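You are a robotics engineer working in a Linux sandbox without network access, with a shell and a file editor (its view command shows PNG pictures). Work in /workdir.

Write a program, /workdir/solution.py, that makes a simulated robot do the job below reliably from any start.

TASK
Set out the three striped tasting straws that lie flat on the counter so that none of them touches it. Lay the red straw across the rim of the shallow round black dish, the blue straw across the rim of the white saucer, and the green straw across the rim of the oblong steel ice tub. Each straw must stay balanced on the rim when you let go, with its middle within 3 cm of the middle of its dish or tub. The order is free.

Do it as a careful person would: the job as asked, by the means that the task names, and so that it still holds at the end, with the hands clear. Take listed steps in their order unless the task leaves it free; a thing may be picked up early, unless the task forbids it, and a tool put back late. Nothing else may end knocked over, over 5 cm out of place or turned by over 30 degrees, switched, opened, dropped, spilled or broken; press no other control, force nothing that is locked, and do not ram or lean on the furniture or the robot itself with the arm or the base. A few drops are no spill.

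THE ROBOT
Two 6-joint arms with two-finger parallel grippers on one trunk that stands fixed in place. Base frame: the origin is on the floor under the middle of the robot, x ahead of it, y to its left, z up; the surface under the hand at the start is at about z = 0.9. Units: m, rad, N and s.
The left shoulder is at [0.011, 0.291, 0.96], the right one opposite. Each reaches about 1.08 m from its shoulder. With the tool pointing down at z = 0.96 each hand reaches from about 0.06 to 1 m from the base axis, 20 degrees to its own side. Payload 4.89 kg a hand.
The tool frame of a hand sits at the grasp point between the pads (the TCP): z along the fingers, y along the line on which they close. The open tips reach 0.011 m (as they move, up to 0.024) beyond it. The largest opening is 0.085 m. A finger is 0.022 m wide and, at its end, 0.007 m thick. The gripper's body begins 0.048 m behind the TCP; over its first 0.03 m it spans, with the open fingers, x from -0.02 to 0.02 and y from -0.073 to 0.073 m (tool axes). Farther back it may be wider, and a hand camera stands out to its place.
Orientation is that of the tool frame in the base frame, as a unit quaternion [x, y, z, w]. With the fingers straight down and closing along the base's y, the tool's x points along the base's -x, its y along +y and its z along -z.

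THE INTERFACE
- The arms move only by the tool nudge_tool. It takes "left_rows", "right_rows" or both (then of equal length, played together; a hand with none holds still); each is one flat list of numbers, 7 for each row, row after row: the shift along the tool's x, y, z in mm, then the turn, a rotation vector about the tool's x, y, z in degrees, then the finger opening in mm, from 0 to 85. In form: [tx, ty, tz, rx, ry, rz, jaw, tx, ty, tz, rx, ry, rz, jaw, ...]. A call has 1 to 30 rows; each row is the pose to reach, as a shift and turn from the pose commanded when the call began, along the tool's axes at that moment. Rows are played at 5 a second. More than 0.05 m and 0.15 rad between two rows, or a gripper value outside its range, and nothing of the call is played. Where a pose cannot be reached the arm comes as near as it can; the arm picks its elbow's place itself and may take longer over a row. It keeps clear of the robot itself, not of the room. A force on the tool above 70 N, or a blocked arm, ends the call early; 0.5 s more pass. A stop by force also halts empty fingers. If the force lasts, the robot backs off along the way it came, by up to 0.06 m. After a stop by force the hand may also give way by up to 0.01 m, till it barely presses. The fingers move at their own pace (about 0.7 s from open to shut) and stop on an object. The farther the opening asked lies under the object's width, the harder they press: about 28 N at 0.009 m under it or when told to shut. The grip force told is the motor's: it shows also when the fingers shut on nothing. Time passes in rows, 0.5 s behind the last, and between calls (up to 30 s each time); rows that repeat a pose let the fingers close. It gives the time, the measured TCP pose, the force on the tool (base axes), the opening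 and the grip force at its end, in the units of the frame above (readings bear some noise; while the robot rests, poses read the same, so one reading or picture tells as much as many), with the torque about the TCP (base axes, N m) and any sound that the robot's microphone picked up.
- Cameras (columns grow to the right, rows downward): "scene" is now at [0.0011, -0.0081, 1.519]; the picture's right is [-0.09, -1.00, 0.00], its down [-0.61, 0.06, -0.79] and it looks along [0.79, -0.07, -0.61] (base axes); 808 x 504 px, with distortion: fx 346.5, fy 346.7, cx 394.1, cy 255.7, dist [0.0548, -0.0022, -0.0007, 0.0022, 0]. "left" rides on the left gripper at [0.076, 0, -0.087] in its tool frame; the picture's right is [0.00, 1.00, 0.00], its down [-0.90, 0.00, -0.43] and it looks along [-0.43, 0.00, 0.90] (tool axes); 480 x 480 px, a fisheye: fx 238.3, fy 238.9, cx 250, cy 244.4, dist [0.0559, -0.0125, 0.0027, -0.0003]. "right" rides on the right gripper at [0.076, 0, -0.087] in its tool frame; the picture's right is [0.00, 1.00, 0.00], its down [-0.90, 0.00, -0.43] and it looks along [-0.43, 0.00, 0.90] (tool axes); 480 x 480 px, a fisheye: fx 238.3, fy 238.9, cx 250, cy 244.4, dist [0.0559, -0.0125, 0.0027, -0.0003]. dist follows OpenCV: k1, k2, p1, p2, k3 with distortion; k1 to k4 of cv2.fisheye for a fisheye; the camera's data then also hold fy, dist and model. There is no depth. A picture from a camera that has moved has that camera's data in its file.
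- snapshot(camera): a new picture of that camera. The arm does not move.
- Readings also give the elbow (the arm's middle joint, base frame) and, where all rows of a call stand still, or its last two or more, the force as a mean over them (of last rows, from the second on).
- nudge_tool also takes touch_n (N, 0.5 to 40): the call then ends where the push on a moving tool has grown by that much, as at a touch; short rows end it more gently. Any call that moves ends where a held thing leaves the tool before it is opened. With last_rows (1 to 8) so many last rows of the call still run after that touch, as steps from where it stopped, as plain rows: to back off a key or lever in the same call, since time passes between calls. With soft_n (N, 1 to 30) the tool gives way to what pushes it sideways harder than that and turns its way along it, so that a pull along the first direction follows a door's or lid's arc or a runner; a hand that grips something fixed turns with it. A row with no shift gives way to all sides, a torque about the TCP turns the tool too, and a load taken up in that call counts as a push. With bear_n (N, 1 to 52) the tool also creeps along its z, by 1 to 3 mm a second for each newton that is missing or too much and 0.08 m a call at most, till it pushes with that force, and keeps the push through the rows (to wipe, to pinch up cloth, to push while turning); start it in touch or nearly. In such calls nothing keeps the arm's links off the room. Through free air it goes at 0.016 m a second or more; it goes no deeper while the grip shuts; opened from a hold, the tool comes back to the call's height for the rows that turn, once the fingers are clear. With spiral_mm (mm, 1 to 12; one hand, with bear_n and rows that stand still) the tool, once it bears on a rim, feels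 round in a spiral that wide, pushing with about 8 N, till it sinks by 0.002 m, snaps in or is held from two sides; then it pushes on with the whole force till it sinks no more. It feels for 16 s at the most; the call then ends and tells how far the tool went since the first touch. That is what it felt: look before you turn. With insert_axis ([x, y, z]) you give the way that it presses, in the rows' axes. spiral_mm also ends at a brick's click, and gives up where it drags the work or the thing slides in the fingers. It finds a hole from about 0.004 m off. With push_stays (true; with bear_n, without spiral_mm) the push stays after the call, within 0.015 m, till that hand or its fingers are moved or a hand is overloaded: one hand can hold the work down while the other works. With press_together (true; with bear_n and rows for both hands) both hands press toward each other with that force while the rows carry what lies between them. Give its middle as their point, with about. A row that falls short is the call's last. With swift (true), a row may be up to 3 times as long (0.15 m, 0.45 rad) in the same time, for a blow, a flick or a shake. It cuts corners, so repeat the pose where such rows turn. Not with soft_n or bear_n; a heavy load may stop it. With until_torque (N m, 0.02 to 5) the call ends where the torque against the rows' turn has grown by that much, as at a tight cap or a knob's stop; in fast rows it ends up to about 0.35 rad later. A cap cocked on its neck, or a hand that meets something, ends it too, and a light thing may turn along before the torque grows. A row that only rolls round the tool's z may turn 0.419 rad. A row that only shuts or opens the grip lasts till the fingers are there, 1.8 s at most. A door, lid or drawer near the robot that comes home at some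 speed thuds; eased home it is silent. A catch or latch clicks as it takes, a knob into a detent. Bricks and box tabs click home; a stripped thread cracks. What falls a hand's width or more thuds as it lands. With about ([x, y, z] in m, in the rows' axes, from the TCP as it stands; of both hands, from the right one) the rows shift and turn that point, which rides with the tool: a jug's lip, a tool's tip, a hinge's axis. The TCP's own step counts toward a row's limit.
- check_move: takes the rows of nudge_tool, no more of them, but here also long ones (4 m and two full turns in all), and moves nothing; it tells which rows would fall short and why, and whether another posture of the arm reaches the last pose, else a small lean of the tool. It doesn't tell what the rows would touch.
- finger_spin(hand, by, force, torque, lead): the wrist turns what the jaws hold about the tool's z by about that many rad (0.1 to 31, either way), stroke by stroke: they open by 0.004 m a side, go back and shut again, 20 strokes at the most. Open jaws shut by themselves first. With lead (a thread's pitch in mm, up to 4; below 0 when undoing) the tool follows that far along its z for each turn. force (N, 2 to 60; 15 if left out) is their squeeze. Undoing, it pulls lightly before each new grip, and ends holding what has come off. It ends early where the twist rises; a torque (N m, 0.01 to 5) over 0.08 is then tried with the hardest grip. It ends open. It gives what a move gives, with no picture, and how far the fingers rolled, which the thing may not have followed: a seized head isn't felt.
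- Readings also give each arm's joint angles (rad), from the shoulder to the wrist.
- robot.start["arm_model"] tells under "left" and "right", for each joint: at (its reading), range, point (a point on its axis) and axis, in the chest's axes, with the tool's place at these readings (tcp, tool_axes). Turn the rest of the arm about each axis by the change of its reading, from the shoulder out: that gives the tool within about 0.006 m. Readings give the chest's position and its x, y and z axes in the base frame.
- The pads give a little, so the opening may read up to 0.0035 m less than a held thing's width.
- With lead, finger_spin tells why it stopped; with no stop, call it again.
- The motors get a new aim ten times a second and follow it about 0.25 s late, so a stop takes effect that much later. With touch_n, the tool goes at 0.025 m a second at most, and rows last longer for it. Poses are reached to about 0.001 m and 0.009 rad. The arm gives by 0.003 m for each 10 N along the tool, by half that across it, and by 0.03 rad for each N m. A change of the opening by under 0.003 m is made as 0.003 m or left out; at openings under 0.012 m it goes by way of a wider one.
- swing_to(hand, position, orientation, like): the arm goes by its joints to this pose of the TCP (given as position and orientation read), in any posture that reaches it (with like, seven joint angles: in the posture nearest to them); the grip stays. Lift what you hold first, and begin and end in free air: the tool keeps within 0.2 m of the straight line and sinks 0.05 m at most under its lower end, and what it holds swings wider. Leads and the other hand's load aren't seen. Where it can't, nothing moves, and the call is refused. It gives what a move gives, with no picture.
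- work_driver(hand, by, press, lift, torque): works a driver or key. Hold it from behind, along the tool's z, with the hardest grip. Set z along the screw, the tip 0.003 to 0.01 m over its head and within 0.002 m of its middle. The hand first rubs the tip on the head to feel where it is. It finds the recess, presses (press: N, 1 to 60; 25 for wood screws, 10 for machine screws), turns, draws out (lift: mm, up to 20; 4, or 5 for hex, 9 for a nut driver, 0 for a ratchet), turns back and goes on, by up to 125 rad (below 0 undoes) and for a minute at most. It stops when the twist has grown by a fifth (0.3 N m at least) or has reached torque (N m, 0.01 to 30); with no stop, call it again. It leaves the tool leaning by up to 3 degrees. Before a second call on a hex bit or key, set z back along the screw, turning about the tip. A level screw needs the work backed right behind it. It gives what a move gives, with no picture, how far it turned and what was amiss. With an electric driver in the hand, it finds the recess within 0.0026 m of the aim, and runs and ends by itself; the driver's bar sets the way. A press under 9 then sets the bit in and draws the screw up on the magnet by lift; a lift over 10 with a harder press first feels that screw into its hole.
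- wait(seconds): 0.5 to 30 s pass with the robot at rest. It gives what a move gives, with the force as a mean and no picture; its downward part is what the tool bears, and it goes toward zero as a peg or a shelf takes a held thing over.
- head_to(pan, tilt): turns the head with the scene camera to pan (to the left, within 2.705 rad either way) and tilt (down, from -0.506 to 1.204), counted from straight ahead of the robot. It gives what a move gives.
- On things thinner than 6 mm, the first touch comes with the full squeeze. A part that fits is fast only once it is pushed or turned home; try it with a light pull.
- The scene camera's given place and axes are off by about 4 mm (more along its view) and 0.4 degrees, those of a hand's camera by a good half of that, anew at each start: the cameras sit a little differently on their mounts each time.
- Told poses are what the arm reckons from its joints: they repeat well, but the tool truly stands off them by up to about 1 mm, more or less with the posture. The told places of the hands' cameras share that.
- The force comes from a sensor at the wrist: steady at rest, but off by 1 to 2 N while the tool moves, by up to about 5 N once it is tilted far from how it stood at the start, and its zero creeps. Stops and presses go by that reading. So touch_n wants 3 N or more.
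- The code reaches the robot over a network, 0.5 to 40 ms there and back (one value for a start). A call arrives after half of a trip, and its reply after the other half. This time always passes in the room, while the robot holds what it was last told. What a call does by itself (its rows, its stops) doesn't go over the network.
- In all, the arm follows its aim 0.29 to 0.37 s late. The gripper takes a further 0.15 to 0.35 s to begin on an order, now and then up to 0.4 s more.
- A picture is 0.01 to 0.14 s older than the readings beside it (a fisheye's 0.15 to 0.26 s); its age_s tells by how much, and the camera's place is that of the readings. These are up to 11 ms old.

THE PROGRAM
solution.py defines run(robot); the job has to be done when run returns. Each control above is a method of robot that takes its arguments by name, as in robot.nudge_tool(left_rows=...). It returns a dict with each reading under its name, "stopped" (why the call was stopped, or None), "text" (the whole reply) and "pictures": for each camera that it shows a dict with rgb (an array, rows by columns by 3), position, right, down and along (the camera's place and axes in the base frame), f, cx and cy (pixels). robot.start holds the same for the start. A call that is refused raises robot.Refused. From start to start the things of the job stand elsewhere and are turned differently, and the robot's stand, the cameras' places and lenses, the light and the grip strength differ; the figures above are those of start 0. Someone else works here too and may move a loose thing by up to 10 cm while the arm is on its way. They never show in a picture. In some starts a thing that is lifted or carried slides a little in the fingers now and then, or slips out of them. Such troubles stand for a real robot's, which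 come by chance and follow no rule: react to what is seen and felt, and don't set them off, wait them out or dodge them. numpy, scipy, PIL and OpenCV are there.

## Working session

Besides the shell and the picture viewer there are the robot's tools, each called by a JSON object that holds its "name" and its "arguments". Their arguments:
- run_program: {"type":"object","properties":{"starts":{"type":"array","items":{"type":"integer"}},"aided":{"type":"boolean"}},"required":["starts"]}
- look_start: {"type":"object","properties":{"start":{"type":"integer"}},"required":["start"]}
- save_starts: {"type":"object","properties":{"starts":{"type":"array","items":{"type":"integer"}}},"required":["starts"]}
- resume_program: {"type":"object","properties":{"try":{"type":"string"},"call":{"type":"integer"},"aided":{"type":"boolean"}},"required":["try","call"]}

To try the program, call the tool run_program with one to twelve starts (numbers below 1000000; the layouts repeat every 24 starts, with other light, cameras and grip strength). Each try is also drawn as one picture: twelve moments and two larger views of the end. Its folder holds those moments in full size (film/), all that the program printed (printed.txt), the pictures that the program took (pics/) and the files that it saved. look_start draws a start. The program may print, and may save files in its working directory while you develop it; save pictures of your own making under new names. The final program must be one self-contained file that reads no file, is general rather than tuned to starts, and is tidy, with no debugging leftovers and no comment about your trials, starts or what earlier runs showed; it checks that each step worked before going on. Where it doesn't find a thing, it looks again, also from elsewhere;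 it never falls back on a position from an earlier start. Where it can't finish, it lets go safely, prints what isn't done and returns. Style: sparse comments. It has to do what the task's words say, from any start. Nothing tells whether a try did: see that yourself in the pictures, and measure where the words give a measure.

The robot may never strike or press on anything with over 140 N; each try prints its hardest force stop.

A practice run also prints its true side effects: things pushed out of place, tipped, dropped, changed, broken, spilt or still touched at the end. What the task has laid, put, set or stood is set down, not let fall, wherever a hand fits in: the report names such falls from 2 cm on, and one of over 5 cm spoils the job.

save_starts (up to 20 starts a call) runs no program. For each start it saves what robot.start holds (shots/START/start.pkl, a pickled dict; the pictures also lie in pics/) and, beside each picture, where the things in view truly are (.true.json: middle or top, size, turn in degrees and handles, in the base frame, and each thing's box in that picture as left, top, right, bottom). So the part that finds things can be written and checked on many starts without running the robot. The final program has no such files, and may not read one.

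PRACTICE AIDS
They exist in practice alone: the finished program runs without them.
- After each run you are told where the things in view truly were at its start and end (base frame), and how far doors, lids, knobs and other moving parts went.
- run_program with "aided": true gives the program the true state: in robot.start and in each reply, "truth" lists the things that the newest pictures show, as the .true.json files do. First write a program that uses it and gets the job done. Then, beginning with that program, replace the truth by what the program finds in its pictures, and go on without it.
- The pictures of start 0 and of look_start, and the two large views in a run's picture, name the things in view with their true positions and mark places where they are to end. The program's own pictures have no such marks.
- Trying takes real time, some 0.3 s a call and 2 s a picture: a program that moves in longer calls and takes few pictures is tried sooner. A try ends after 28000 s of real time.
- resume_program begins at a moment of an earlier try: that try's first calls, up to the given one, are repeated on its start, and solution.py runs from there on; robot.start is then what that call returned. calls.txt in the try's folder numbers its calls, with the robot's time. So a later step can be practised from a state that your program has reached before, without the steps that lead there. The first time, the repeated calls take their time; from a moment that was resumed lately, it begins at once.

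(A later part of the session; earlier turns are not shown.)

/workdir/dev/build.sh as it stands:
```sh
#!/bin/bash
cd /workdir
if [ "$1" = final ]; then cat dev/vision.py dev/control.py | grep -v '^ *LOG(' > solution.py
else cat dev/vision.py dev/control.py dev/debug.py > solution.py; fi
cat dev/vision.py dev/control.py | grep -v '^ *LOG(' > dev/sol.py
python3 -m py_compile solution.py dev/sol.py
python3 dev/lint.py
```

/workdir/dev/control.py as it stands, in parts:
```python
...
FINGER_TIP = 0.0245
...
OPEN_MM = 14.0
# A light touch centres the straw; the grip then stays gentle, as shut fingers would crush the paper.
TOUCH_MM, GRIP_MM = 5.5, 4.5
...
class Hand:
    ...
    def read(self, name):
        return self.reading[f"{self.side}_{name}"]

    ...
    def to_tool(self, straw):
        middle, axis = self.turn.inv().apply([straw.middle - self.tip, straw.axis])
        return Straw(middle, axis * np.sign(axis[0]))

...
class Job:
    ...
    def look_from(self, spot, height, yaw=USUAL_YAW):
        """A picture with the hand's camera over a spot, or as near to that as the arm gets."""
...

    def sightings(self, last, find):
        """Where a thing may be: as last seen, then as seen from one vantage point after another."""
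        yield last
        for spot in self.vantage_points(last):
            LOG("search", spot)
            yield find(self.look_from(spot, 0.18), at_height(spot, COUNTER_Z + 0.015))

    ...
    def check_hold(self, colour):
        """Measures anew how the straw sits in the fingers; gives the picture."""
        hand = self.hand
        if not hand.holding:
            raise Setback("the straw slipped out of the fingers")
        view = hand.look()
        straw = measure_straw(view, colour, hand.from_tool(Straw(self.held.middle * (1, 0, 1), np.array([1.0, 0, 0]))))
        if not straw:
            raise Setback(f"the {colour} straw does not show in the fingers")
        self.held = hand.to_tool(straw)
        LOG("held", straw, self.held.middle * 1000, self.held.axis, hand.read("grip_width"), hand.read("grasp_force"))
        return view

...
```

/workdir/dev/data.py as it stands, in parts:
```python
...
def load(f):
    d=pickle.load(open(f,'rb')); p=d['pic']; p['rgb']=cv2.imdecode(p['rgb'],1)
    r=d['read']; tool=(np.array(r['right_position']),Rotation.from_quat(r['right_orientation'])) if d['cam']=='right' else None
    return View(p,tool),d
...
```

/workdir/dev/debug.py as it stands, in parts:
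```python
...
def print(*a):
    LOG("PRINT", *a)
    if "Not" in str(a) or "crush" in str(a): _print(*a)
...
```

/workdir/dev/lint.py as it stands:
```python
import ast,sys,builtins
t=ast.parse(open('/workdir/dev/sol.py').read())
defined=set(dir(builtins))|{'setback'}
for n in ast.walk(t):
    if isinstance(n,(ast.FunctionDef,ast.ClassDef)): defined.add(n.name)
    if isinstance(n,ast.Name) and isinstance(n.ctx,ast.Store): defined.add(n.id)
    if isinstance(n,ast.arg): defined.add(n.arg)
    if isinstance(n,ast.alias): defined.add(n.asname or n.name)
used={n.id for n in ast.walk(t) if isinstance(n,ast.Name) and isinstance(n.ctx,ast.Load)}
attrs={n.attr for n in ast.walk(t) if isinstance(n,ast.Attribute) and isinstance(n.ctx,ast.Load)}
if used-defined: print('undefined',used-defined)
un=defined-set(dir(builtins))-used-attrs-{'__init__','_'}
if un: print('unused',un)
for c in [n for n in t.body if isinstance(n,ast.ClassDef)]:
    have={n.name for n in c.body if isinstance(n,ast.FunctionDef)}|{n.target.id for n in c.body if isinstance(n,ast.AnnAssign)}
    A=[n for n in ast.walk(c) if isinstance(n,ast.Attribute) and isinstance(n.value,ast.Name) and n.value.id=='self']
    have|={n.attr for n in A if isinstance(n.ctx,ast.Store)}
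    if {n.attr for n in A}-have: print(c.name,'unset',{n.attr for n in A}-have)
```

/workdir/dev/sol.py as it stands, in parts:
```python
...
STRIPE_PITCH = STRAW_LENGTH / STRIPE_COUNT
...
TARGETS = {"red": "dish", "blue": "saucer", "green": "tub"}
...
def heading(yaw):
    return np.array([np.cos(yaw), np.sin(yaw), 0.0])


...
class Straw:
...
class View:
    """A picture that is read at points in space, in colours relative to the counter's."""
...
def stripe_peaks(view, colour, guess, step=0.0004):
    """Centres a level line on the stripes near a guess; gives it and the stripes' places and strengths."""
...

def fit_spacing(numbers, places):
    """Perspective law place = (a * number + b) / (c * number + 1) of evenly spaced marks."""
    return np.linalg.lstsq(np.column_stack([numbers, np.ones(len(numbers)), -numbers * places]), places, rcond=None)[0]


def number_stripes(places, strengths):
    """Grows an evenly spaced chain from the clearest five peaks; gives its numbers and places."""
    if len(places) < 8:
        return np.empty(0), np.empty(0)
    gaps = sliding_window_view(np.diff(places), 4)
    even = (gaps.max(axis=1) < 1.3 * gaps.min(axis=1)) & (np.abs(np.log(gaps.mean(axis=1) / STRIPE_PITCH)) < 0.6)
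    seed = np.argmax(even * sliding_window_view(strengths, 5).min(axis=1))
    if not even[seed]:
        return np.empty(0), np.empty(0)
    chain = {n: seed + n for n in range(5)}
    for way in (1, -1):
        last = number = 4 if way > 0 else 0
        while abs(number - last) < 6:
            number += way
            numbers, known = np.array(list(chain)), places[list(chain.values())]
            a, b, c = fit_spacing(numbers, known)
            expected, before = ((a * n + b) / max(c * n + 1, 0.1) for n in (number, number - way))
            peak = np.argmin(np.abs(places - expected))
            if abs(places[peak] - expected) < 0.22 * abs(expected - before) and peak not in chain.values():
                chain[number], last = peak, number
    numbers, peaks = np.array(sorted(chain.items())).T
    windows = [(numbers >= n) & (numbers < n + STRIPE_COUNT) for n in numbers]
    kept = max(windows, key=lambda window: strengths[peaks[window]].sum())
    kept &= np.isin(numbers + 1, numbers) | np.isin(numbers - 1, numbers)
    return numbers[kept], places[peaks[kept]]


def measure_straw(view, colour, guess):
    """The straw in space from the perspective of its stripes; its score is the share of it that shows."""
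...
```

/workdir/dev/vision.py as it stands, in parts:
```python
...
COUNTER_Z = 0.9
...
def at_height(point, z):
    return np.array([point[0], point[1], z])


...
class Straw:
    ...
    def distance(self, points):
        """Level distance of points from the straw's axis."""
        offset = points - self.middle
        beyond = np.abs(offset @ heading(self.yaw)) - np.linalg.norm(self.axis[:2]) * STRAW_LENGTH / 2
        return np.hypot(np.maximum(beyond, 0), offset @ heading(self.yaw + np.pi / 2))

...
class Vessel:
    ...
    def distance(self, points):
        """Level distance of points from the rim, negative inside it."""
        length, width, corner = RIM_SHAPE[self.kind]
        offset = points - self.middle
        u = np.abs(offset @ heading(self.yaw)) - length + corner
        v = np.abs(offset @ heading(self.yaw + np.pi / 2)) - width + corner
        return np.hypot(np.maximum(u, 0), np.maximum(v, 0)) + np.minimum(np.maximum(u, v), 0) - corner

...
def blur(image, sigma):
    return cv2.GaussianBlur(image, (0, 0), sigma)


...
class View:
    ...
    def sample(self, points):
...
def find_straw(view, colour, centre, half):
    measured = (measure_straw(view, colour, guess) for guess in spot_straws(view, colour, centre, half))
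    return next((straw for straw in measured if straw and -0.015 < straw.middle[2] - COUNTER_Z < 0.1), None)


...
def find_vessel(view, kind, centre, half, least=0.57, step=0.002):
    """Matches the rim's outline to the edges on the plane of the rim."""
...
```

View /workdir/dev/t.png

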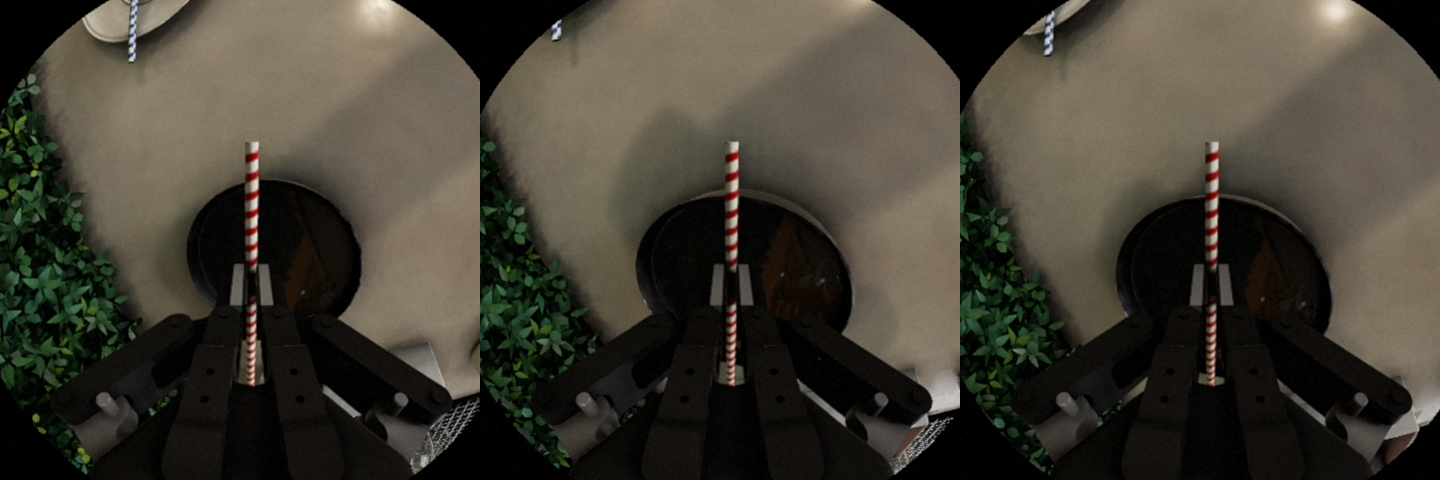

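```bash
cd /workdir && cat > dev/t6.py <<'E'
import sys,glob,pickle,cv2,numpy as np
sys.path.insert(0,'dev'); from sol import *
from multiprocessing import Pool
def one(f):
    d=pickle.load(open(f,'rb'))
    r=d['read']
    if d['cam']!='right' or r['right_grip_width']>0.008 or r['right_grasp_force']<1 or not d['truth']: return None
    p=d['pic']; p['rgb']=cv2.imdecode(p['rgb'],1)
    P=np.array(r['right_position']); R=Rotation.from_quat(r['right_orientation']); tip=P+R.apply([0,0,FINGER_TIP])
    T=[t for t in d['truth'] if t['name']=='paper straw']
    if not T: return None
    t=min(T,key=lambda t:np.linalg.norm(t['centre']-tip))
    v=View(p,(P,R)); m=R.inv().apply(t['centre']-tip)
    g=Straw(tip+R.apply(m*(1,0,1)),R.apply([1.,0,0]))
    S=[s for s in (measure_straw(v,c,g) for c in TARGETS) if s]
    if not S: return f,None
    s=max(S,key=lambda s:s.score)
    tp=np.degrees(np.arcsin(max(np.ptp(t['foot_top_z'])-0.0078,0)/0.197))
    return f,s.score,R.inv().apply(s.middle-t['centre'])*1000,abs(np.degrees(np.arcsin(s.axis[2])))-tp,m[0]*1000
if __name__=='__main__':
    O=[o for o in Pool(8).map(one,sorted(glob.glob('runs/*/s[0-9]*.pkl'))) if o]
    print(len(O),'none',[o[0] for o in O if o[1] is None]); O=[o for o in O if o[1]]
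    print('scores',np.unique(np.round([o[1] for o in O],2),return_counts=True))
    print('along>5:',sum(abs(o[2][0])>5 for o in O))
    for o in O:
        if o[1]<0.8 or abs(o[2][0])>11 or abs(o[3])>1.2: print(o[0][5:],'%.2f'%o[1],np.round(o[2]),'%.1f'%o[3],'%.0f'%o[4])
E
python3 dev/t6.py
```

```text
293 none []
scores (array([0.32, 0.36, 0.41, 0.45, 0.5 , 0.77, 0.82, 0.91, 0.95, 1.  ]), array([  3,   3,   2,   1,   8,   8,   9,  11,   4, 244]))
along>5: 31
004_start9/s006.pkl 0.50 [-3.  0.  4.] 0.8 3
005_start3/s013.pkl 0.45 [ 5. -1.  0.] 0.8 -5
008_start8/s018.pkl 0.77 [-3.  3.  4.] 0.3 77
008_start8/s019.pkl 0.77 [-2.  4.  4.] -0.4 77
008_start8/s020.pkl 0.77 [-3.  3.  5.] 0.3 77
008_start8/s021.pkl 0.77 [-4.  3.  4.] -0.3 78
008_start8/s022.pkl 0.77 [-3.  3.  4.] 0.2 77
008_start8/s023.pkl 0.77 [-2.  3.  3.] -0.1 76
008_start8/s024.pkl 0.77 [-3.  3.  4.] 0.1 76
008_start8/s025.pkl 0.77 [-2.  3.  4.] 0.2 75
013_start18/s008.pkl 0.50 [-5. -2.  1.] -0.1 6
013_start18/s014.pkl 0.50 [-6. -2.  1.] -0.1 5
013_start18/s015.pkl 0.50 [-5. -1.  2.] -2.5 5
013_start18/s016.pkl 0.50 [-6. -1.  1.] -0.3 5
015_start18/s012.pkl 0.50 [-6. -1.  1.] -0.2 6
015_start18/s013.pkl 0.50 [-5. -1.  1.] -0.3 5
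016_start11/s008.pkl 0.36 [-18.   2.  -0.] -0.3 -1
016_start11/s024.pkl 0.50 [-2.  2.  0.] -0.3 2
016_start3/s009.pkl 0.32 [ 5. -2.  3.] 3.3 -31
016_start3/s021.pkl 0.41 [ 6. -1.  2.] 3.3 -20
018_start15/s009.pkl 0.32 [-0.  0.  1.] 3.3 -30
018_start15/s010.pkl 0.32 [ 0. -0.  2.] 5.0 -30
018_start17/s020.pkl 0.36 [0. 2. 8.] 5.1 -25
018_start17/s022.pkl 0.36 [-0.  2.  8.] 3.0 -26
018_start17/s023.pkl 0.41 [0. 2. 7.] -3.4 -26
```

```bash
cd /workdir && cat > dev/t7.py <<'E'
import sys,glob,pickle,cv2,numpy as np
sys.path.insert(0,'dev'); from sol import *
np.set_printoptions(linewidth=220,suppress=True)
for f in sys.argv[1:]:
    d=pickle.load(open('runs/'+f,'rb')); r=d['read']
    p=d['pic']; p['rgb']=cv2.imdecode(p['rgb'],1)
    P=np.array(r['right_position']); R=Rotation.from_quat(r['right_orientation']); tip=P+R.apply([0,0,FINGER_TIP])
    t=min([t for t in d['truth'] if t['name']=='paper straw'],key=lambda t:np.linalg.norm(t['centre']-tip))
    v=View(p,(P,R)); m=R.inv().apply(t['centre']-tip)
    g=Straw(tip+R.apply(m*(1,0,1)),R.apply([1.,0,0]))
    for c in TARGETS:
        if not measure_straw(v,c,g): continue
        mid,al,pl,st=stripe_peaks(v,c,g); n,k=number_stripes(pl,st)
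        print(f,c,' '.join(f"{x/STRIPE_PITCH:.2f}{'*' if x in k else ''}({s*100:.0f})" for x,s in zip(pl,st)))
E
python3 dev/t7.py 013_start18/s008.pkl 016_start11/s008.pkl 018_start15/s009.pkl 018_start17/s020.pkl 016_start3/s021.pkl 015_start13/s012.pkl 015_start13/s029.pkl
```

```text
013_start18/s008.pkl red -11.66(15) -10.59(16) -9.56(14) -8.49(14) -7.46(21) -6.52(4) -5.49(4) -4.47(15) -0.18*(16) 0.76*(43) 1.79*(55) 2.81*(55) 3.84*(58) 4.87*(56) 5.90*(62) 6.88*(65) 7.91*(65) 8.93*(55) 9.96*(53)
016_start11/s008.pkl red -18.14(4) -11.21(17) -10.14(21) -9.11(23) -8.04(26) -7.01(31) -5.94(35) -4.91(30) -3.84(26) -2.81(27) -1.79(20) -0.54(7) 1.34*(16) 2.37*(26) 3.39*(38) 4.42*(40) 5.45*(36) 6.48*(34) 7.50*(29) 7.86(3) 8.53*(4) 8.89(28) 9.87(33) 10.85(30)
018_start15/s009.pkl blue -10.72(13) -9.51(11) -8.44(11) -7.42(12) -6.39(18) -5.36(19) -4.29(24) -3.26(26) -2.19(30) -1.16(33) -0.13(33) 0.94(35) 1.74(2) 4.15*(17) 5.09*(44) 6.16*(51) 7.19*(53) 8.22*(55) 9.29*(57) 10.32*(58)
018_start17/s020.pkl red -18.09(2) -14.88(2) -13.22(2) -11.88(4) -10.05(2) -8.53(31) -7.37(21) -6.39(21) -5.41(32) -4.42(34) -3.44(39) -2.41(42) -1.43(49) -0.45(55) 0.54(53) 1.56(43) 3.66*(8) 4.47*(68) 5.45*(77) 6.43*(86) 7.42*(92) 8.40*(90) 9.38*(96) 10.36*(96)
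016_start3/s021.pkl red -9.78(37) -8.71(36) -7.64(48) -6.61(51) -5.54(53) -4.51(60) -3.44(65) -2.41(63) -1.38(64) -0.31(68) 0.76(52) 1.74(6) 3.04*(3) 3.89*(61) 4.91*(94) 5.94*(92) 6.97*(93) 8.04*(96) 9.07*(97) 10.10*(102) 11.12*(104)
015_start13/s012.pkl red -17.33(2) -11.66(8) -10.68*(13) -9.60*(13) -8.53*(18) -7.50*(22) -6.43*(24) -5.41*(26) -4.33*(36) -3.26*(39) -2.19*(41) -1.12*(43) -0.13*(13) 0.98*(2) 2.01*(47) 3.08*(61) 4.11*(68) 5.18*(71) 6.25*(77) 7.28*(79) 8.35*(79) 9.43*(83) 10.45*(82) 11.39*(25)
015_start13/s029.pkl green -11.97(19) -10.63*(6) -9.56*(8) -8.53*(8) -7.50*(10) -6.48*(12) -5.41*(14) -4.38*(17) -3.31*(17) -2.28*(18) -1.21*(21) -0.22*(5) 1.92*(24) 2.95*(29) 3.98*(31) 5.05*(35) 6.08*(39) 7.15*(40) 8.17*(38) 9.25*(40) 10.27*(40) 11.26*(25)
```

```bash
cd /workdir && python3 - <<'E'
s=open('dev/vision.py').read()
def rep(a,b,n=1):
    global s
    assert s.count(a)==n,(s.count(a),a)
    s=s.replace(a,b)
rep('''def fit_spacing(numbers, places):''','''def fit_spacing(numbers, places, weights=1.0):''')
rep('''    return np.linalg.lstsq(np.column_stack([numbers, np.ones(len(numbers)), -numbers * places]), places, rcond=None)[0]''',
'''    terms = np.array([numbers, np.ones(len(numbers)), -numbers * places])
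    return np.linalg.lstsq((terms * weights).T, places * weights, rcond=None)[0]''')
rep('''            numbers, known = np.array(list(chain)), places[list(chain.values())]
            a, b, c = fit_spacing(numbers, known)''','''            numbers, peaks = np.array(list(chain.items())).T
            a, b, c = fit_spacing(numbers, places[peaks], strengths[peaks])''')
open('dev/vision.py','w').write(s)
s=open('dev/control.py').read()
rep('''        self.held = hand.to_tool(straw)
''','''        if straw.score > 0.6:
            self.held = hand.to_tool(straw)
''')
open('dev/control.py','w').write(s)
E
cp dev/sol.py dev/sol_prev.py; dev/build.sh; python3 dev/t6.py | grep -v 008_start8
cat > dev/t8.py <<'E'
import sys,glob,pickle,cv2,numpy as np
sys.path.insert(0,'dev'); import sol,sol_prev
from sol import *
from multiprocessing import Pool
def one(f):
    d=pickle.load(open(f,'rb')); r=d['read']
    if d['cam']!='right' or r['right_grip_width']<0.008 or not d['truth']: return []
    p=d['pic']; p['rgb']=cv2.imdecode(p['rgb'],1)
    P=np.array(r['right_position']); R=Rotation.from_quat(r['right_orientation'])
    v=View(p,(P,R)); out=[]
    for t in d['truth']:
        if t['name']!='paper straw' or np.linalg.norm((t['centre']-v.eye)[:2])>0.15: continue
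        g=Straw(np.array(t['centre']),heading(np.radians(t['yaw']))); o=[]
        for M in (sol_prev,sol):
            S=[s for s in (M.measure_straw(v,c,g) for c in TARGETS) if s]
            s=max(S,key=lambda s:s.score) if S else None
            o+=[s.score,np.linalg.norm(s.middle-t['centre'])*1000] if s else [0,999]
        out.append(o)
    return out
if __name__=='__main__':
    O=np.array(sum(Pool(8).map(one,sorted(glob.glob('runs/01[3568]*/s[0-9]*.pkl'))),[]))
    for k in (0,2): print(len(O),'whole',(O[:,k]>.93).sum(),'>.6',(O[:,k]>.6).sum(),'none',(O[:,k]==0).sum(),'err>12',((O[:,k+1]>12)&(O[:,k]>0)).sum(),'whole&err>12',((O[:,k+1]>12)&(O[:,k]>.93)).sum())
E
time python3 dev/t8.py
```

```text
293 none []
scores (array([0.77, 0.82, 0.91, 0.95, 1.  ]), array([  8,   9,  15,   8, 253]))
along>5: 30
016_start11/s008.pkl 0.91 [-18.   2.  -0.] 0.2 -1
935 whole 725 >.6 900 none 3 err>12 18 whole&err>12 4
935 whole 725 >.6 900 none 3 err>12 17 whole&err>12 4
real	0m51.031s
user	1m38.045s
sys	0m2.309s
```

```bash
cd /workdir && dev/build.sh final && wc solution.py && awk 'length>120{print FILENAME":"FNR": "$0}' dev/vision.py dev/control.py | grep -v LOG
```

```text
  808  4396 37643 solution.py
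dev/vision.py:187:         if straw.score > 0.008 and all(s.distance(straw.middle) > 0.02 or abs(s.axis @ straw.axis) < 0.94 for s in distinct):
dev/vision.py:200:         swing = np.minimum(cv2.blur(np.abs(tone - cv2.blur(tone, period)), period), np.maximum(cv2.blur(tone, period), 0))
dev/vision.py:205:             fit = np.polyfit(along, centres, 1, w=trust / (1 + ((centres - np.polyval(fit, along)) / scale) ** 2 + (along / 0.11) ** 8))
dev/vision.py:252:     stripe, paper = np.median(view.sample(middle + np.stack([places[1:], (places[1:] + places[:-1]) / 2])[..., None] * along)[0], axis=1)
dev/control.py:261:         for vessel in self.sightings(self.vessels[kind], lambda view, spot: find_vessel(view, kind, spot, (0.18, 0.18))):
dev/control.py:276:         for straw in self.sightings(self.straws[colour], lambda view, spot: find_straw(view, colour, spot, (0.28, 0.28))):
dev/control.py:353:         others = [thing for name, thing in {**self.straws, **self.vessels}.items() if thing and name not in (colour, vessel.kind)]
```

```bash
cd /workdir && python3 - <<'E'
import glob,json,numpy as np,sys,pickle
sys.path.insert(0,'dev'); from sol import *
cad={}
for f in glob.glob('runs/*/s0[0-9]*.pkl'):
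    s=int(f.split('start')[1].split('/')[0])%24
    if s in cad: continue
    d=pickle.load(open(f,'rb'))
    for t in d['truth'] or []:
        if t['name']=='sachet caddy': cad[s]=t
print(next(iter(cad.values())))
rng=np.random.default_rng(0)
for s in sorted(cad):
    f=glob.glob(f'shots/{s}/pics/*scene*.true.json')[0]
    D=json.load(open(f)); D=D if isinstance(D,list) else D.get('things',D)
    S=[np.array(t['centre']) for t in D if t['name']=='paper straw']; V=[[np.array(t['centre']) for t in D if t['name']==n] for n in('rimming dish','saucer','ice tub')]
    c=np.array(cad[s]['centre'][:2]); h=np.array(sorted(cad[s]['size'][:2],reverse=True))/2
    def gap(a,b):
        P=np.linspace(Straw(a,heading(np.pi/2)).points,Straw(b,heading(np.pi/2)).points,40).reshape(-1,3)[:,:2]
        return (np.abs(P-c)-h).max(axis=1).min()
    def pert():
        a=rng.uniform(0,6.28); return heading(a)*rng.uniform(.04,.1)
    print(s,c,[round(gap(a,v[0])*1000) for a,v in zip(S,V)],[np.mean([gap(a+pert(),v[0])<0 for _ in range(100)]).round(2).item() for a,v in zip(S,V)])
E
```

```text
{'name': 'sachet caddy', 'centre': [0.74, 0.262, 0.945], 'size': [0.15, 0.2, 0.09], 'yaw': -90.0, 'tilt': 0, 'foot_top_z': [0.9, 0.99]}
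0 [0.79  0.212] [59, 256, 103] [0.01, 0.0, 0.0]
1 [0.84  0.262] [69, 308, 126] [0.0, 0.0, 0.0]
4 [0.79  0.312] [62, 228, 99] [0.0, 0.0, 0.0]
5 [0.79  0.212] [100, 171, 110] [0.0, 0.0, 0.0]
6 [0.79  0.212] [47, 169, 77] [0.0, 0.0, 0.0]
8 [0.74  0.262] [62, 126, 159] [0.0, 0.0, 0.0]
9 [0.79  0.212] [138, 286, 112] [0.0, 0.0, 0.0]
10 [0.74  0.262] [77, 150, 52] [0.0, 0.0, 0.0]
11 [0.79  0.262] [20, 220, 135] [0.0, 0.0, 0.0]
13 [0.79  0.212] [46, 74, 114] [0.0, 0.0, 0.0]
14 [0.79  0.312] [22, 122, 81] [0.05, 0.0, 0.0]
15 [0.84  0.262] [50, 227, 114] [0.0, 0.0, 0.0]
16 [0.79  0.312] [60, 252, 49] [0.0, 0.0, 0.07]
17 [0.79  0.267] [44, 159, 104] [0.0, 0.0, 0.0]
18 [0.74  0.262] [82, 102, 171] [0.0, 0.0, 0.0]
19 [0.74  0.262] [86, 176, 85] [0.0, 0.0, 0.0]
```

```bash
cd /workdir && python3 - <<'E'
s=open('dev/vision.py').read()
def rep(a,b,n=1):
    global s
    assert s.count(a)==n,(s.count(a),a)
    s=s.replace(a,b)
rep('''        if straw.score > 0.008 and all(s.distance(straw.middle) > 0.02 or abs(s.axis @ straw.axis) < 0.94 for s in distinct):
''','''        known = any(s.distance(straw.middle) <= 0.02 and abs(s.axis @ straw.axis) >= 0.94 for s in distinct)
        if straw.score > 0.008 and not known:
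''')
rep('''        swing = np.minimum(cv2.blur(np.abs(tone - cv2.blur(tone, period)), period), np.maximum(cv2.blur(tone, period), 0))
''','''        mean = cv2.blur(tone, period)
        swing = np.minimum(cv2.blur(np.abs(tone - mean), period), np.maximum(mean, 0))
''')
rep('''            fit = np.polyfit(along, centres, 1, w=trust / (1 + ((centres - np.polyval(fit, along)) / scale) ** 2 + (along / 0.11) ** 8))
''','''            misfit = (centres - np.polyval(fit, along)) / scale
            fit = np.polyfit(along, centres, 1, w=trust / (1 + misfit ** 2 + (along / 0.11) ** 8))
''')
rep('''    stripe, paper = np.median(view.sample(middle + np.stack([places[1:], (places[1:] + places[:-1]) / 2])[..., None] * along)[0], axis=1)
''','''    on_and_between = np.stack([places[1:], (places[1:] + places[:-1]) / 2])
    stripe, paper = np.median(view.sample(middle + on_and_between[..., None] * along)[0], axis=1)
''')
open('dev/vision.py','w').write(s)
s=open('dev/control.py').read()
rep('''    def sightings(self, last, find):''','''    def sightings(self, last, find, name, half):''')
rep('''yield find(self.look_from(spot, 0.18), at_height(spot, COUNTER_Z + 0.015))''','''yield find(self.look_from(spot, 0.18), name, at_height(spot, COUNTER_Z + 0.015), (half, half))''')
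rep('''lambda view, spot: find_vessel(view, kind, spot, (0.18, 0.18))''','''find_vessel, kind, 0.18''')
rep('''lambda view, spot: find_straw(view, colour, spot, (0.28, 0.28))''','''find_straw, colour, 0.28''')
rep('''        others = [thing for name, thing in {**self.straws, **self.vessels}.items() if thing and name not in (colour, vessel.kind)]
        others = [thing for thing in others if thing.middle[2]''','''        others = [thing for name, thing in {**self.straws, **self.vessels}.items() if name not in (colour, vessel.kind)]
        others = [thing for thing in others if thing and thing.middle[2]''')
rep('''# A light touch centres the straw; the grip then stays gentle, as shut fingers would crush the paper.''','''# Light touches centre the straw; the grip then stays gentle, as shut fingers would crush the paper.''')
open('dev/control.py','w').write(s)
E
dev/build.sh final; awk 'length>120' solution.py; sed -n '/^def finger_offset/,/^class Job/p' solution.py | sed -n '14,200p'
```

```text
FINGER_TIP = 0.0245
# Heights over the grip point, and how thick a finger with its linkage is there.
FINGER_PROFILE = ((0.003, 0.023, 0.047), (0.0075, 0.015, 0.048))
CAMERA_OUT = 0.076
ARM_GIVE = 0.0003
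EASY_REACH = 0.93
OPEN_MM = 14.0
# Light touches centre the straw; the grip then stays gentle, as shut fingers would crush the paper.
TOUCH_MM, GRIP_MM = 5.5, 4.5
USUAL_YAW = -np.pi / 2
MID_YAW = np.radians(-110)
CARRY_Z = COUNTER_Z + 0.068
MOST_TRIES = 8


class Setback(Exception):
    """A step did not work."""


def orientation(yaw, pitch=0.0, lean=0.0):
    """Fingers down, the tool's x along yaw and rising by pitch, leaning about that axis."""
    return Rotation.from_euler("ZYX", [yaw, -pitch, np.pi + lean])


def wrist_yaw(yaw):
    """Of the two headings of a line, the one that suits the right wrist."""
    return (yaw - MID_YAW + np.pi / 2) % np.pi + MID_YAW - np.pi / 2


class Hand:
    """One arm, steered by the point between its fingertips."""

    def __init__(self, robot, side):
        self.robot, self.side, self.reading = robot, side, robot.start
        self.jaw = min(85.0, self.width)
        self.shoulder = np.array(robot.start["arm_model"][side]["point"][0])
        self.offsets = []
        self.eye_shift = np.zeros(3)

    def read(self, name):
        return self.reading[f"{self.side}_{name}"]

    @property
    def position(self):
        return np.array(self.read("position"))

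    @property
    def turn(self):
        return Rotation.from_quat(self.read("orientation"))

    @property
    def tip(self):
        return self.position + self.turn.apply([0, 0, FINGER_TIP])

    @property
    def push(self):
        return self.read("contact_force")[2]

    @property
    def width(self):
        return 1000 * self.read("grip_width")

    @property
    def holding(self):
        return self.jaw < OPEN_MM and self.read("grasp_force") > 1.0

    def to_tool(self, straw):
        middle, axis = self.turn.inv().apply([straw.middle - self.tip, straw.axis])
        return Straw(middle, axis * np.sign(axis[0]))

    def from_tool(self, straw):
        return Straw(self.tip + self.turn.apply(straw.middle), self.turn.apply(straw.axis))

    def row(self, tip, turn):
        back = self.turn.inv()
        shift = back.apply(tip - turn.apply([0, 0, FINGER_TIP]) - self.position)
        return np.concatenate([1000 * shift, (back * turn).as_rotvec(degrees=True)])

    def play(self, rows, **options):
        held = self.holding
        flat = [float(value) for row in rows for value in (*row, self.jaw)]
        self.reading = self.robot.nudge_tool(**{f"{self.side}_rows": flat}, **options)
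        if held and not self.holding:
            raise Setback("the straw slipped out of the fingers")
        return self.reading["stopped"]

    def rest(self, rows=3):
        self.play(np.zeros((rows, 6)))

    def set_jaw(self, opening):
        self.jaw = opening
        self.rest(5)

    def grip(self):
        touches = 0
        for _ in range(10):
            self.set_jaw(TOUCH_MM)
            if self.read("grasp_force") > 3 and self.width < TOUCH_MM:
                return True
            touches += self.holding or self.width < 2000 * STRAW_RADIUS + 0.15
            self.set_jaw(OPEN_MM)
            if touches == 2:
                break
        self.set_jaw(GRIP_MM)
        if not self.holding or self.width > 8:
            self.set_jaw(OPEN_MM)
        return self.holding

    def shift(self, offset, step, settle=0, **options):
        """A short straight move; tells whether it was stopped."""
        count = int(np.clip(np.ceil(np.linalg.norm(offset) / step), 1, 30 - settle))
        shares = np.minimum(np.arange(1, count + settle + 1) / count, 1)
        return self.play(np.outer(shares, self.row(self.tip + offset, self.turn)), **options)

    def move(self, tip, turn, step=0.03, tolerance=0.004):
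        if (self.turn.inv() * turn).magnitude() > 2.4:
            self.move((self.tip + tip) / 2, orientation(MID_YAW), step, 0.05)
        for _ in range(4):
            row = self.row(tip, turn)
            count = int(max(np.linalg.norm(row[:3]) / (1000 * step), np.linalg.norm(row[3:]) / 7)) + 1
            stopped = self.play(np.outer(np.minimum(np.arange(1, count + 3) / count, 1)[:30], row))
            miss = np.linalg.norm(self.tip - tip) + 0.1 * (self.turn.inv() * turn).magnitude()
            if stopped or miss < tolerance:
                break
        if miss > tolerance + 0.003:
            raise Setback(f"the {self.side} hand did not get there ({stopped or 'out of reach'})")

    def reaches(self, tip, turn):
        outward = unit(at_height(tip - self.shoulder, 0))
        row = [float(value) for value in (*self.row(tip + 0.015 * outward, turn), self.jaw)]
        return "fall short" not in self.robot.check_move(**{f"{self.side}_rows": row})["text"]

    def least_lean(self, tip, yaw, pitch=0.0):
        """The smallest lean with which the hand reaches a point, or None."""
        outward = tip - self.shoulder
        for lean in np.radians([0, 4, 8, 14, 21, 28]) * np.sign(outward @ heading(yaw + np.pi / 2)):
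            if self.reaches(tip, orientation(yaw, pitch, lean)):
                return lean
        return None

    def rise(self, z):
        if self.tip[2] < z - 0.005:
            self.shift((z - self.tip[2]) * UP, 0.015)

    def look(self):
        picture = self.robot.snapshot(camera=self.side)["pictures"][self.side]
        tool = (self.position, self.turn)
        if self.jaw == OPEN_MM:
            self.offsets.append(finger_offset(View(picture, tool)))
            self.eye_shift[1] = -np.median(self.offsets)
        return View(picture, tool, self.eye_shift)


# ---------------------------------------------------------------- the job

def finger_room(spot, yaw, other):
    """The gap between the open gripper at a spot and another straw or a rim."""
    height = other.middle[2] - spot[2]
    half_width = OPEN_MM / 2000 + np.interp(height, *FINGER_PROFILE)
    u, v = np.meshgrid(np.linspace(-0.014, 0.014, 5), np.linspace(-half_width, half_width, 21))
    gap = np.abs(other.distance(spot + np.outer(u, heading(yaw)) + np.outer(v, heading(yaw + np.pi / 2)))).min()
    return max(gap, -height)


def roomiest_grip(straw, others, shoulder):
    """The point nearest to a straw's middle that is in easy reach and leaves the open fingers room."""
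    options = []
    for u in np.linspace(-0.08, 0.08, 33):
        for v in np.linspace(-0.003, 0.003, 13):
            spot = straw.middle + u * straw.axis + v * heading(straw.yaw + np.pi / 2)
            outside = min([0.02] + [finger_room(spot, straw.yaw, other) for other in others])
            room = min(outside, OPEN_MM / 2000 - abs(v))
            stretch = max(np.linalg.norm((spot - shoulder)[:2]) - EASY_REACH, 0)
            options.append((min(room, 0.005) + 0.2 * room + 0.04 * outside - 0.02 * abs(u) - 0.1 * stretch, spot))
    return max(options, key=lambda option: option[0])[1]


def lies_across(straw, vessel):
    offset = straw.middle - vessel.middle
    level = abs(straw.axis[2]) < 0.04 and abs(offset[2] - STRAW_RADIUS) < 0.008
    return level and np.linalg.norm(offset[:2]) < 0.021 and vessel.distance(straw.ends).min() > 0.003


class Job:
```

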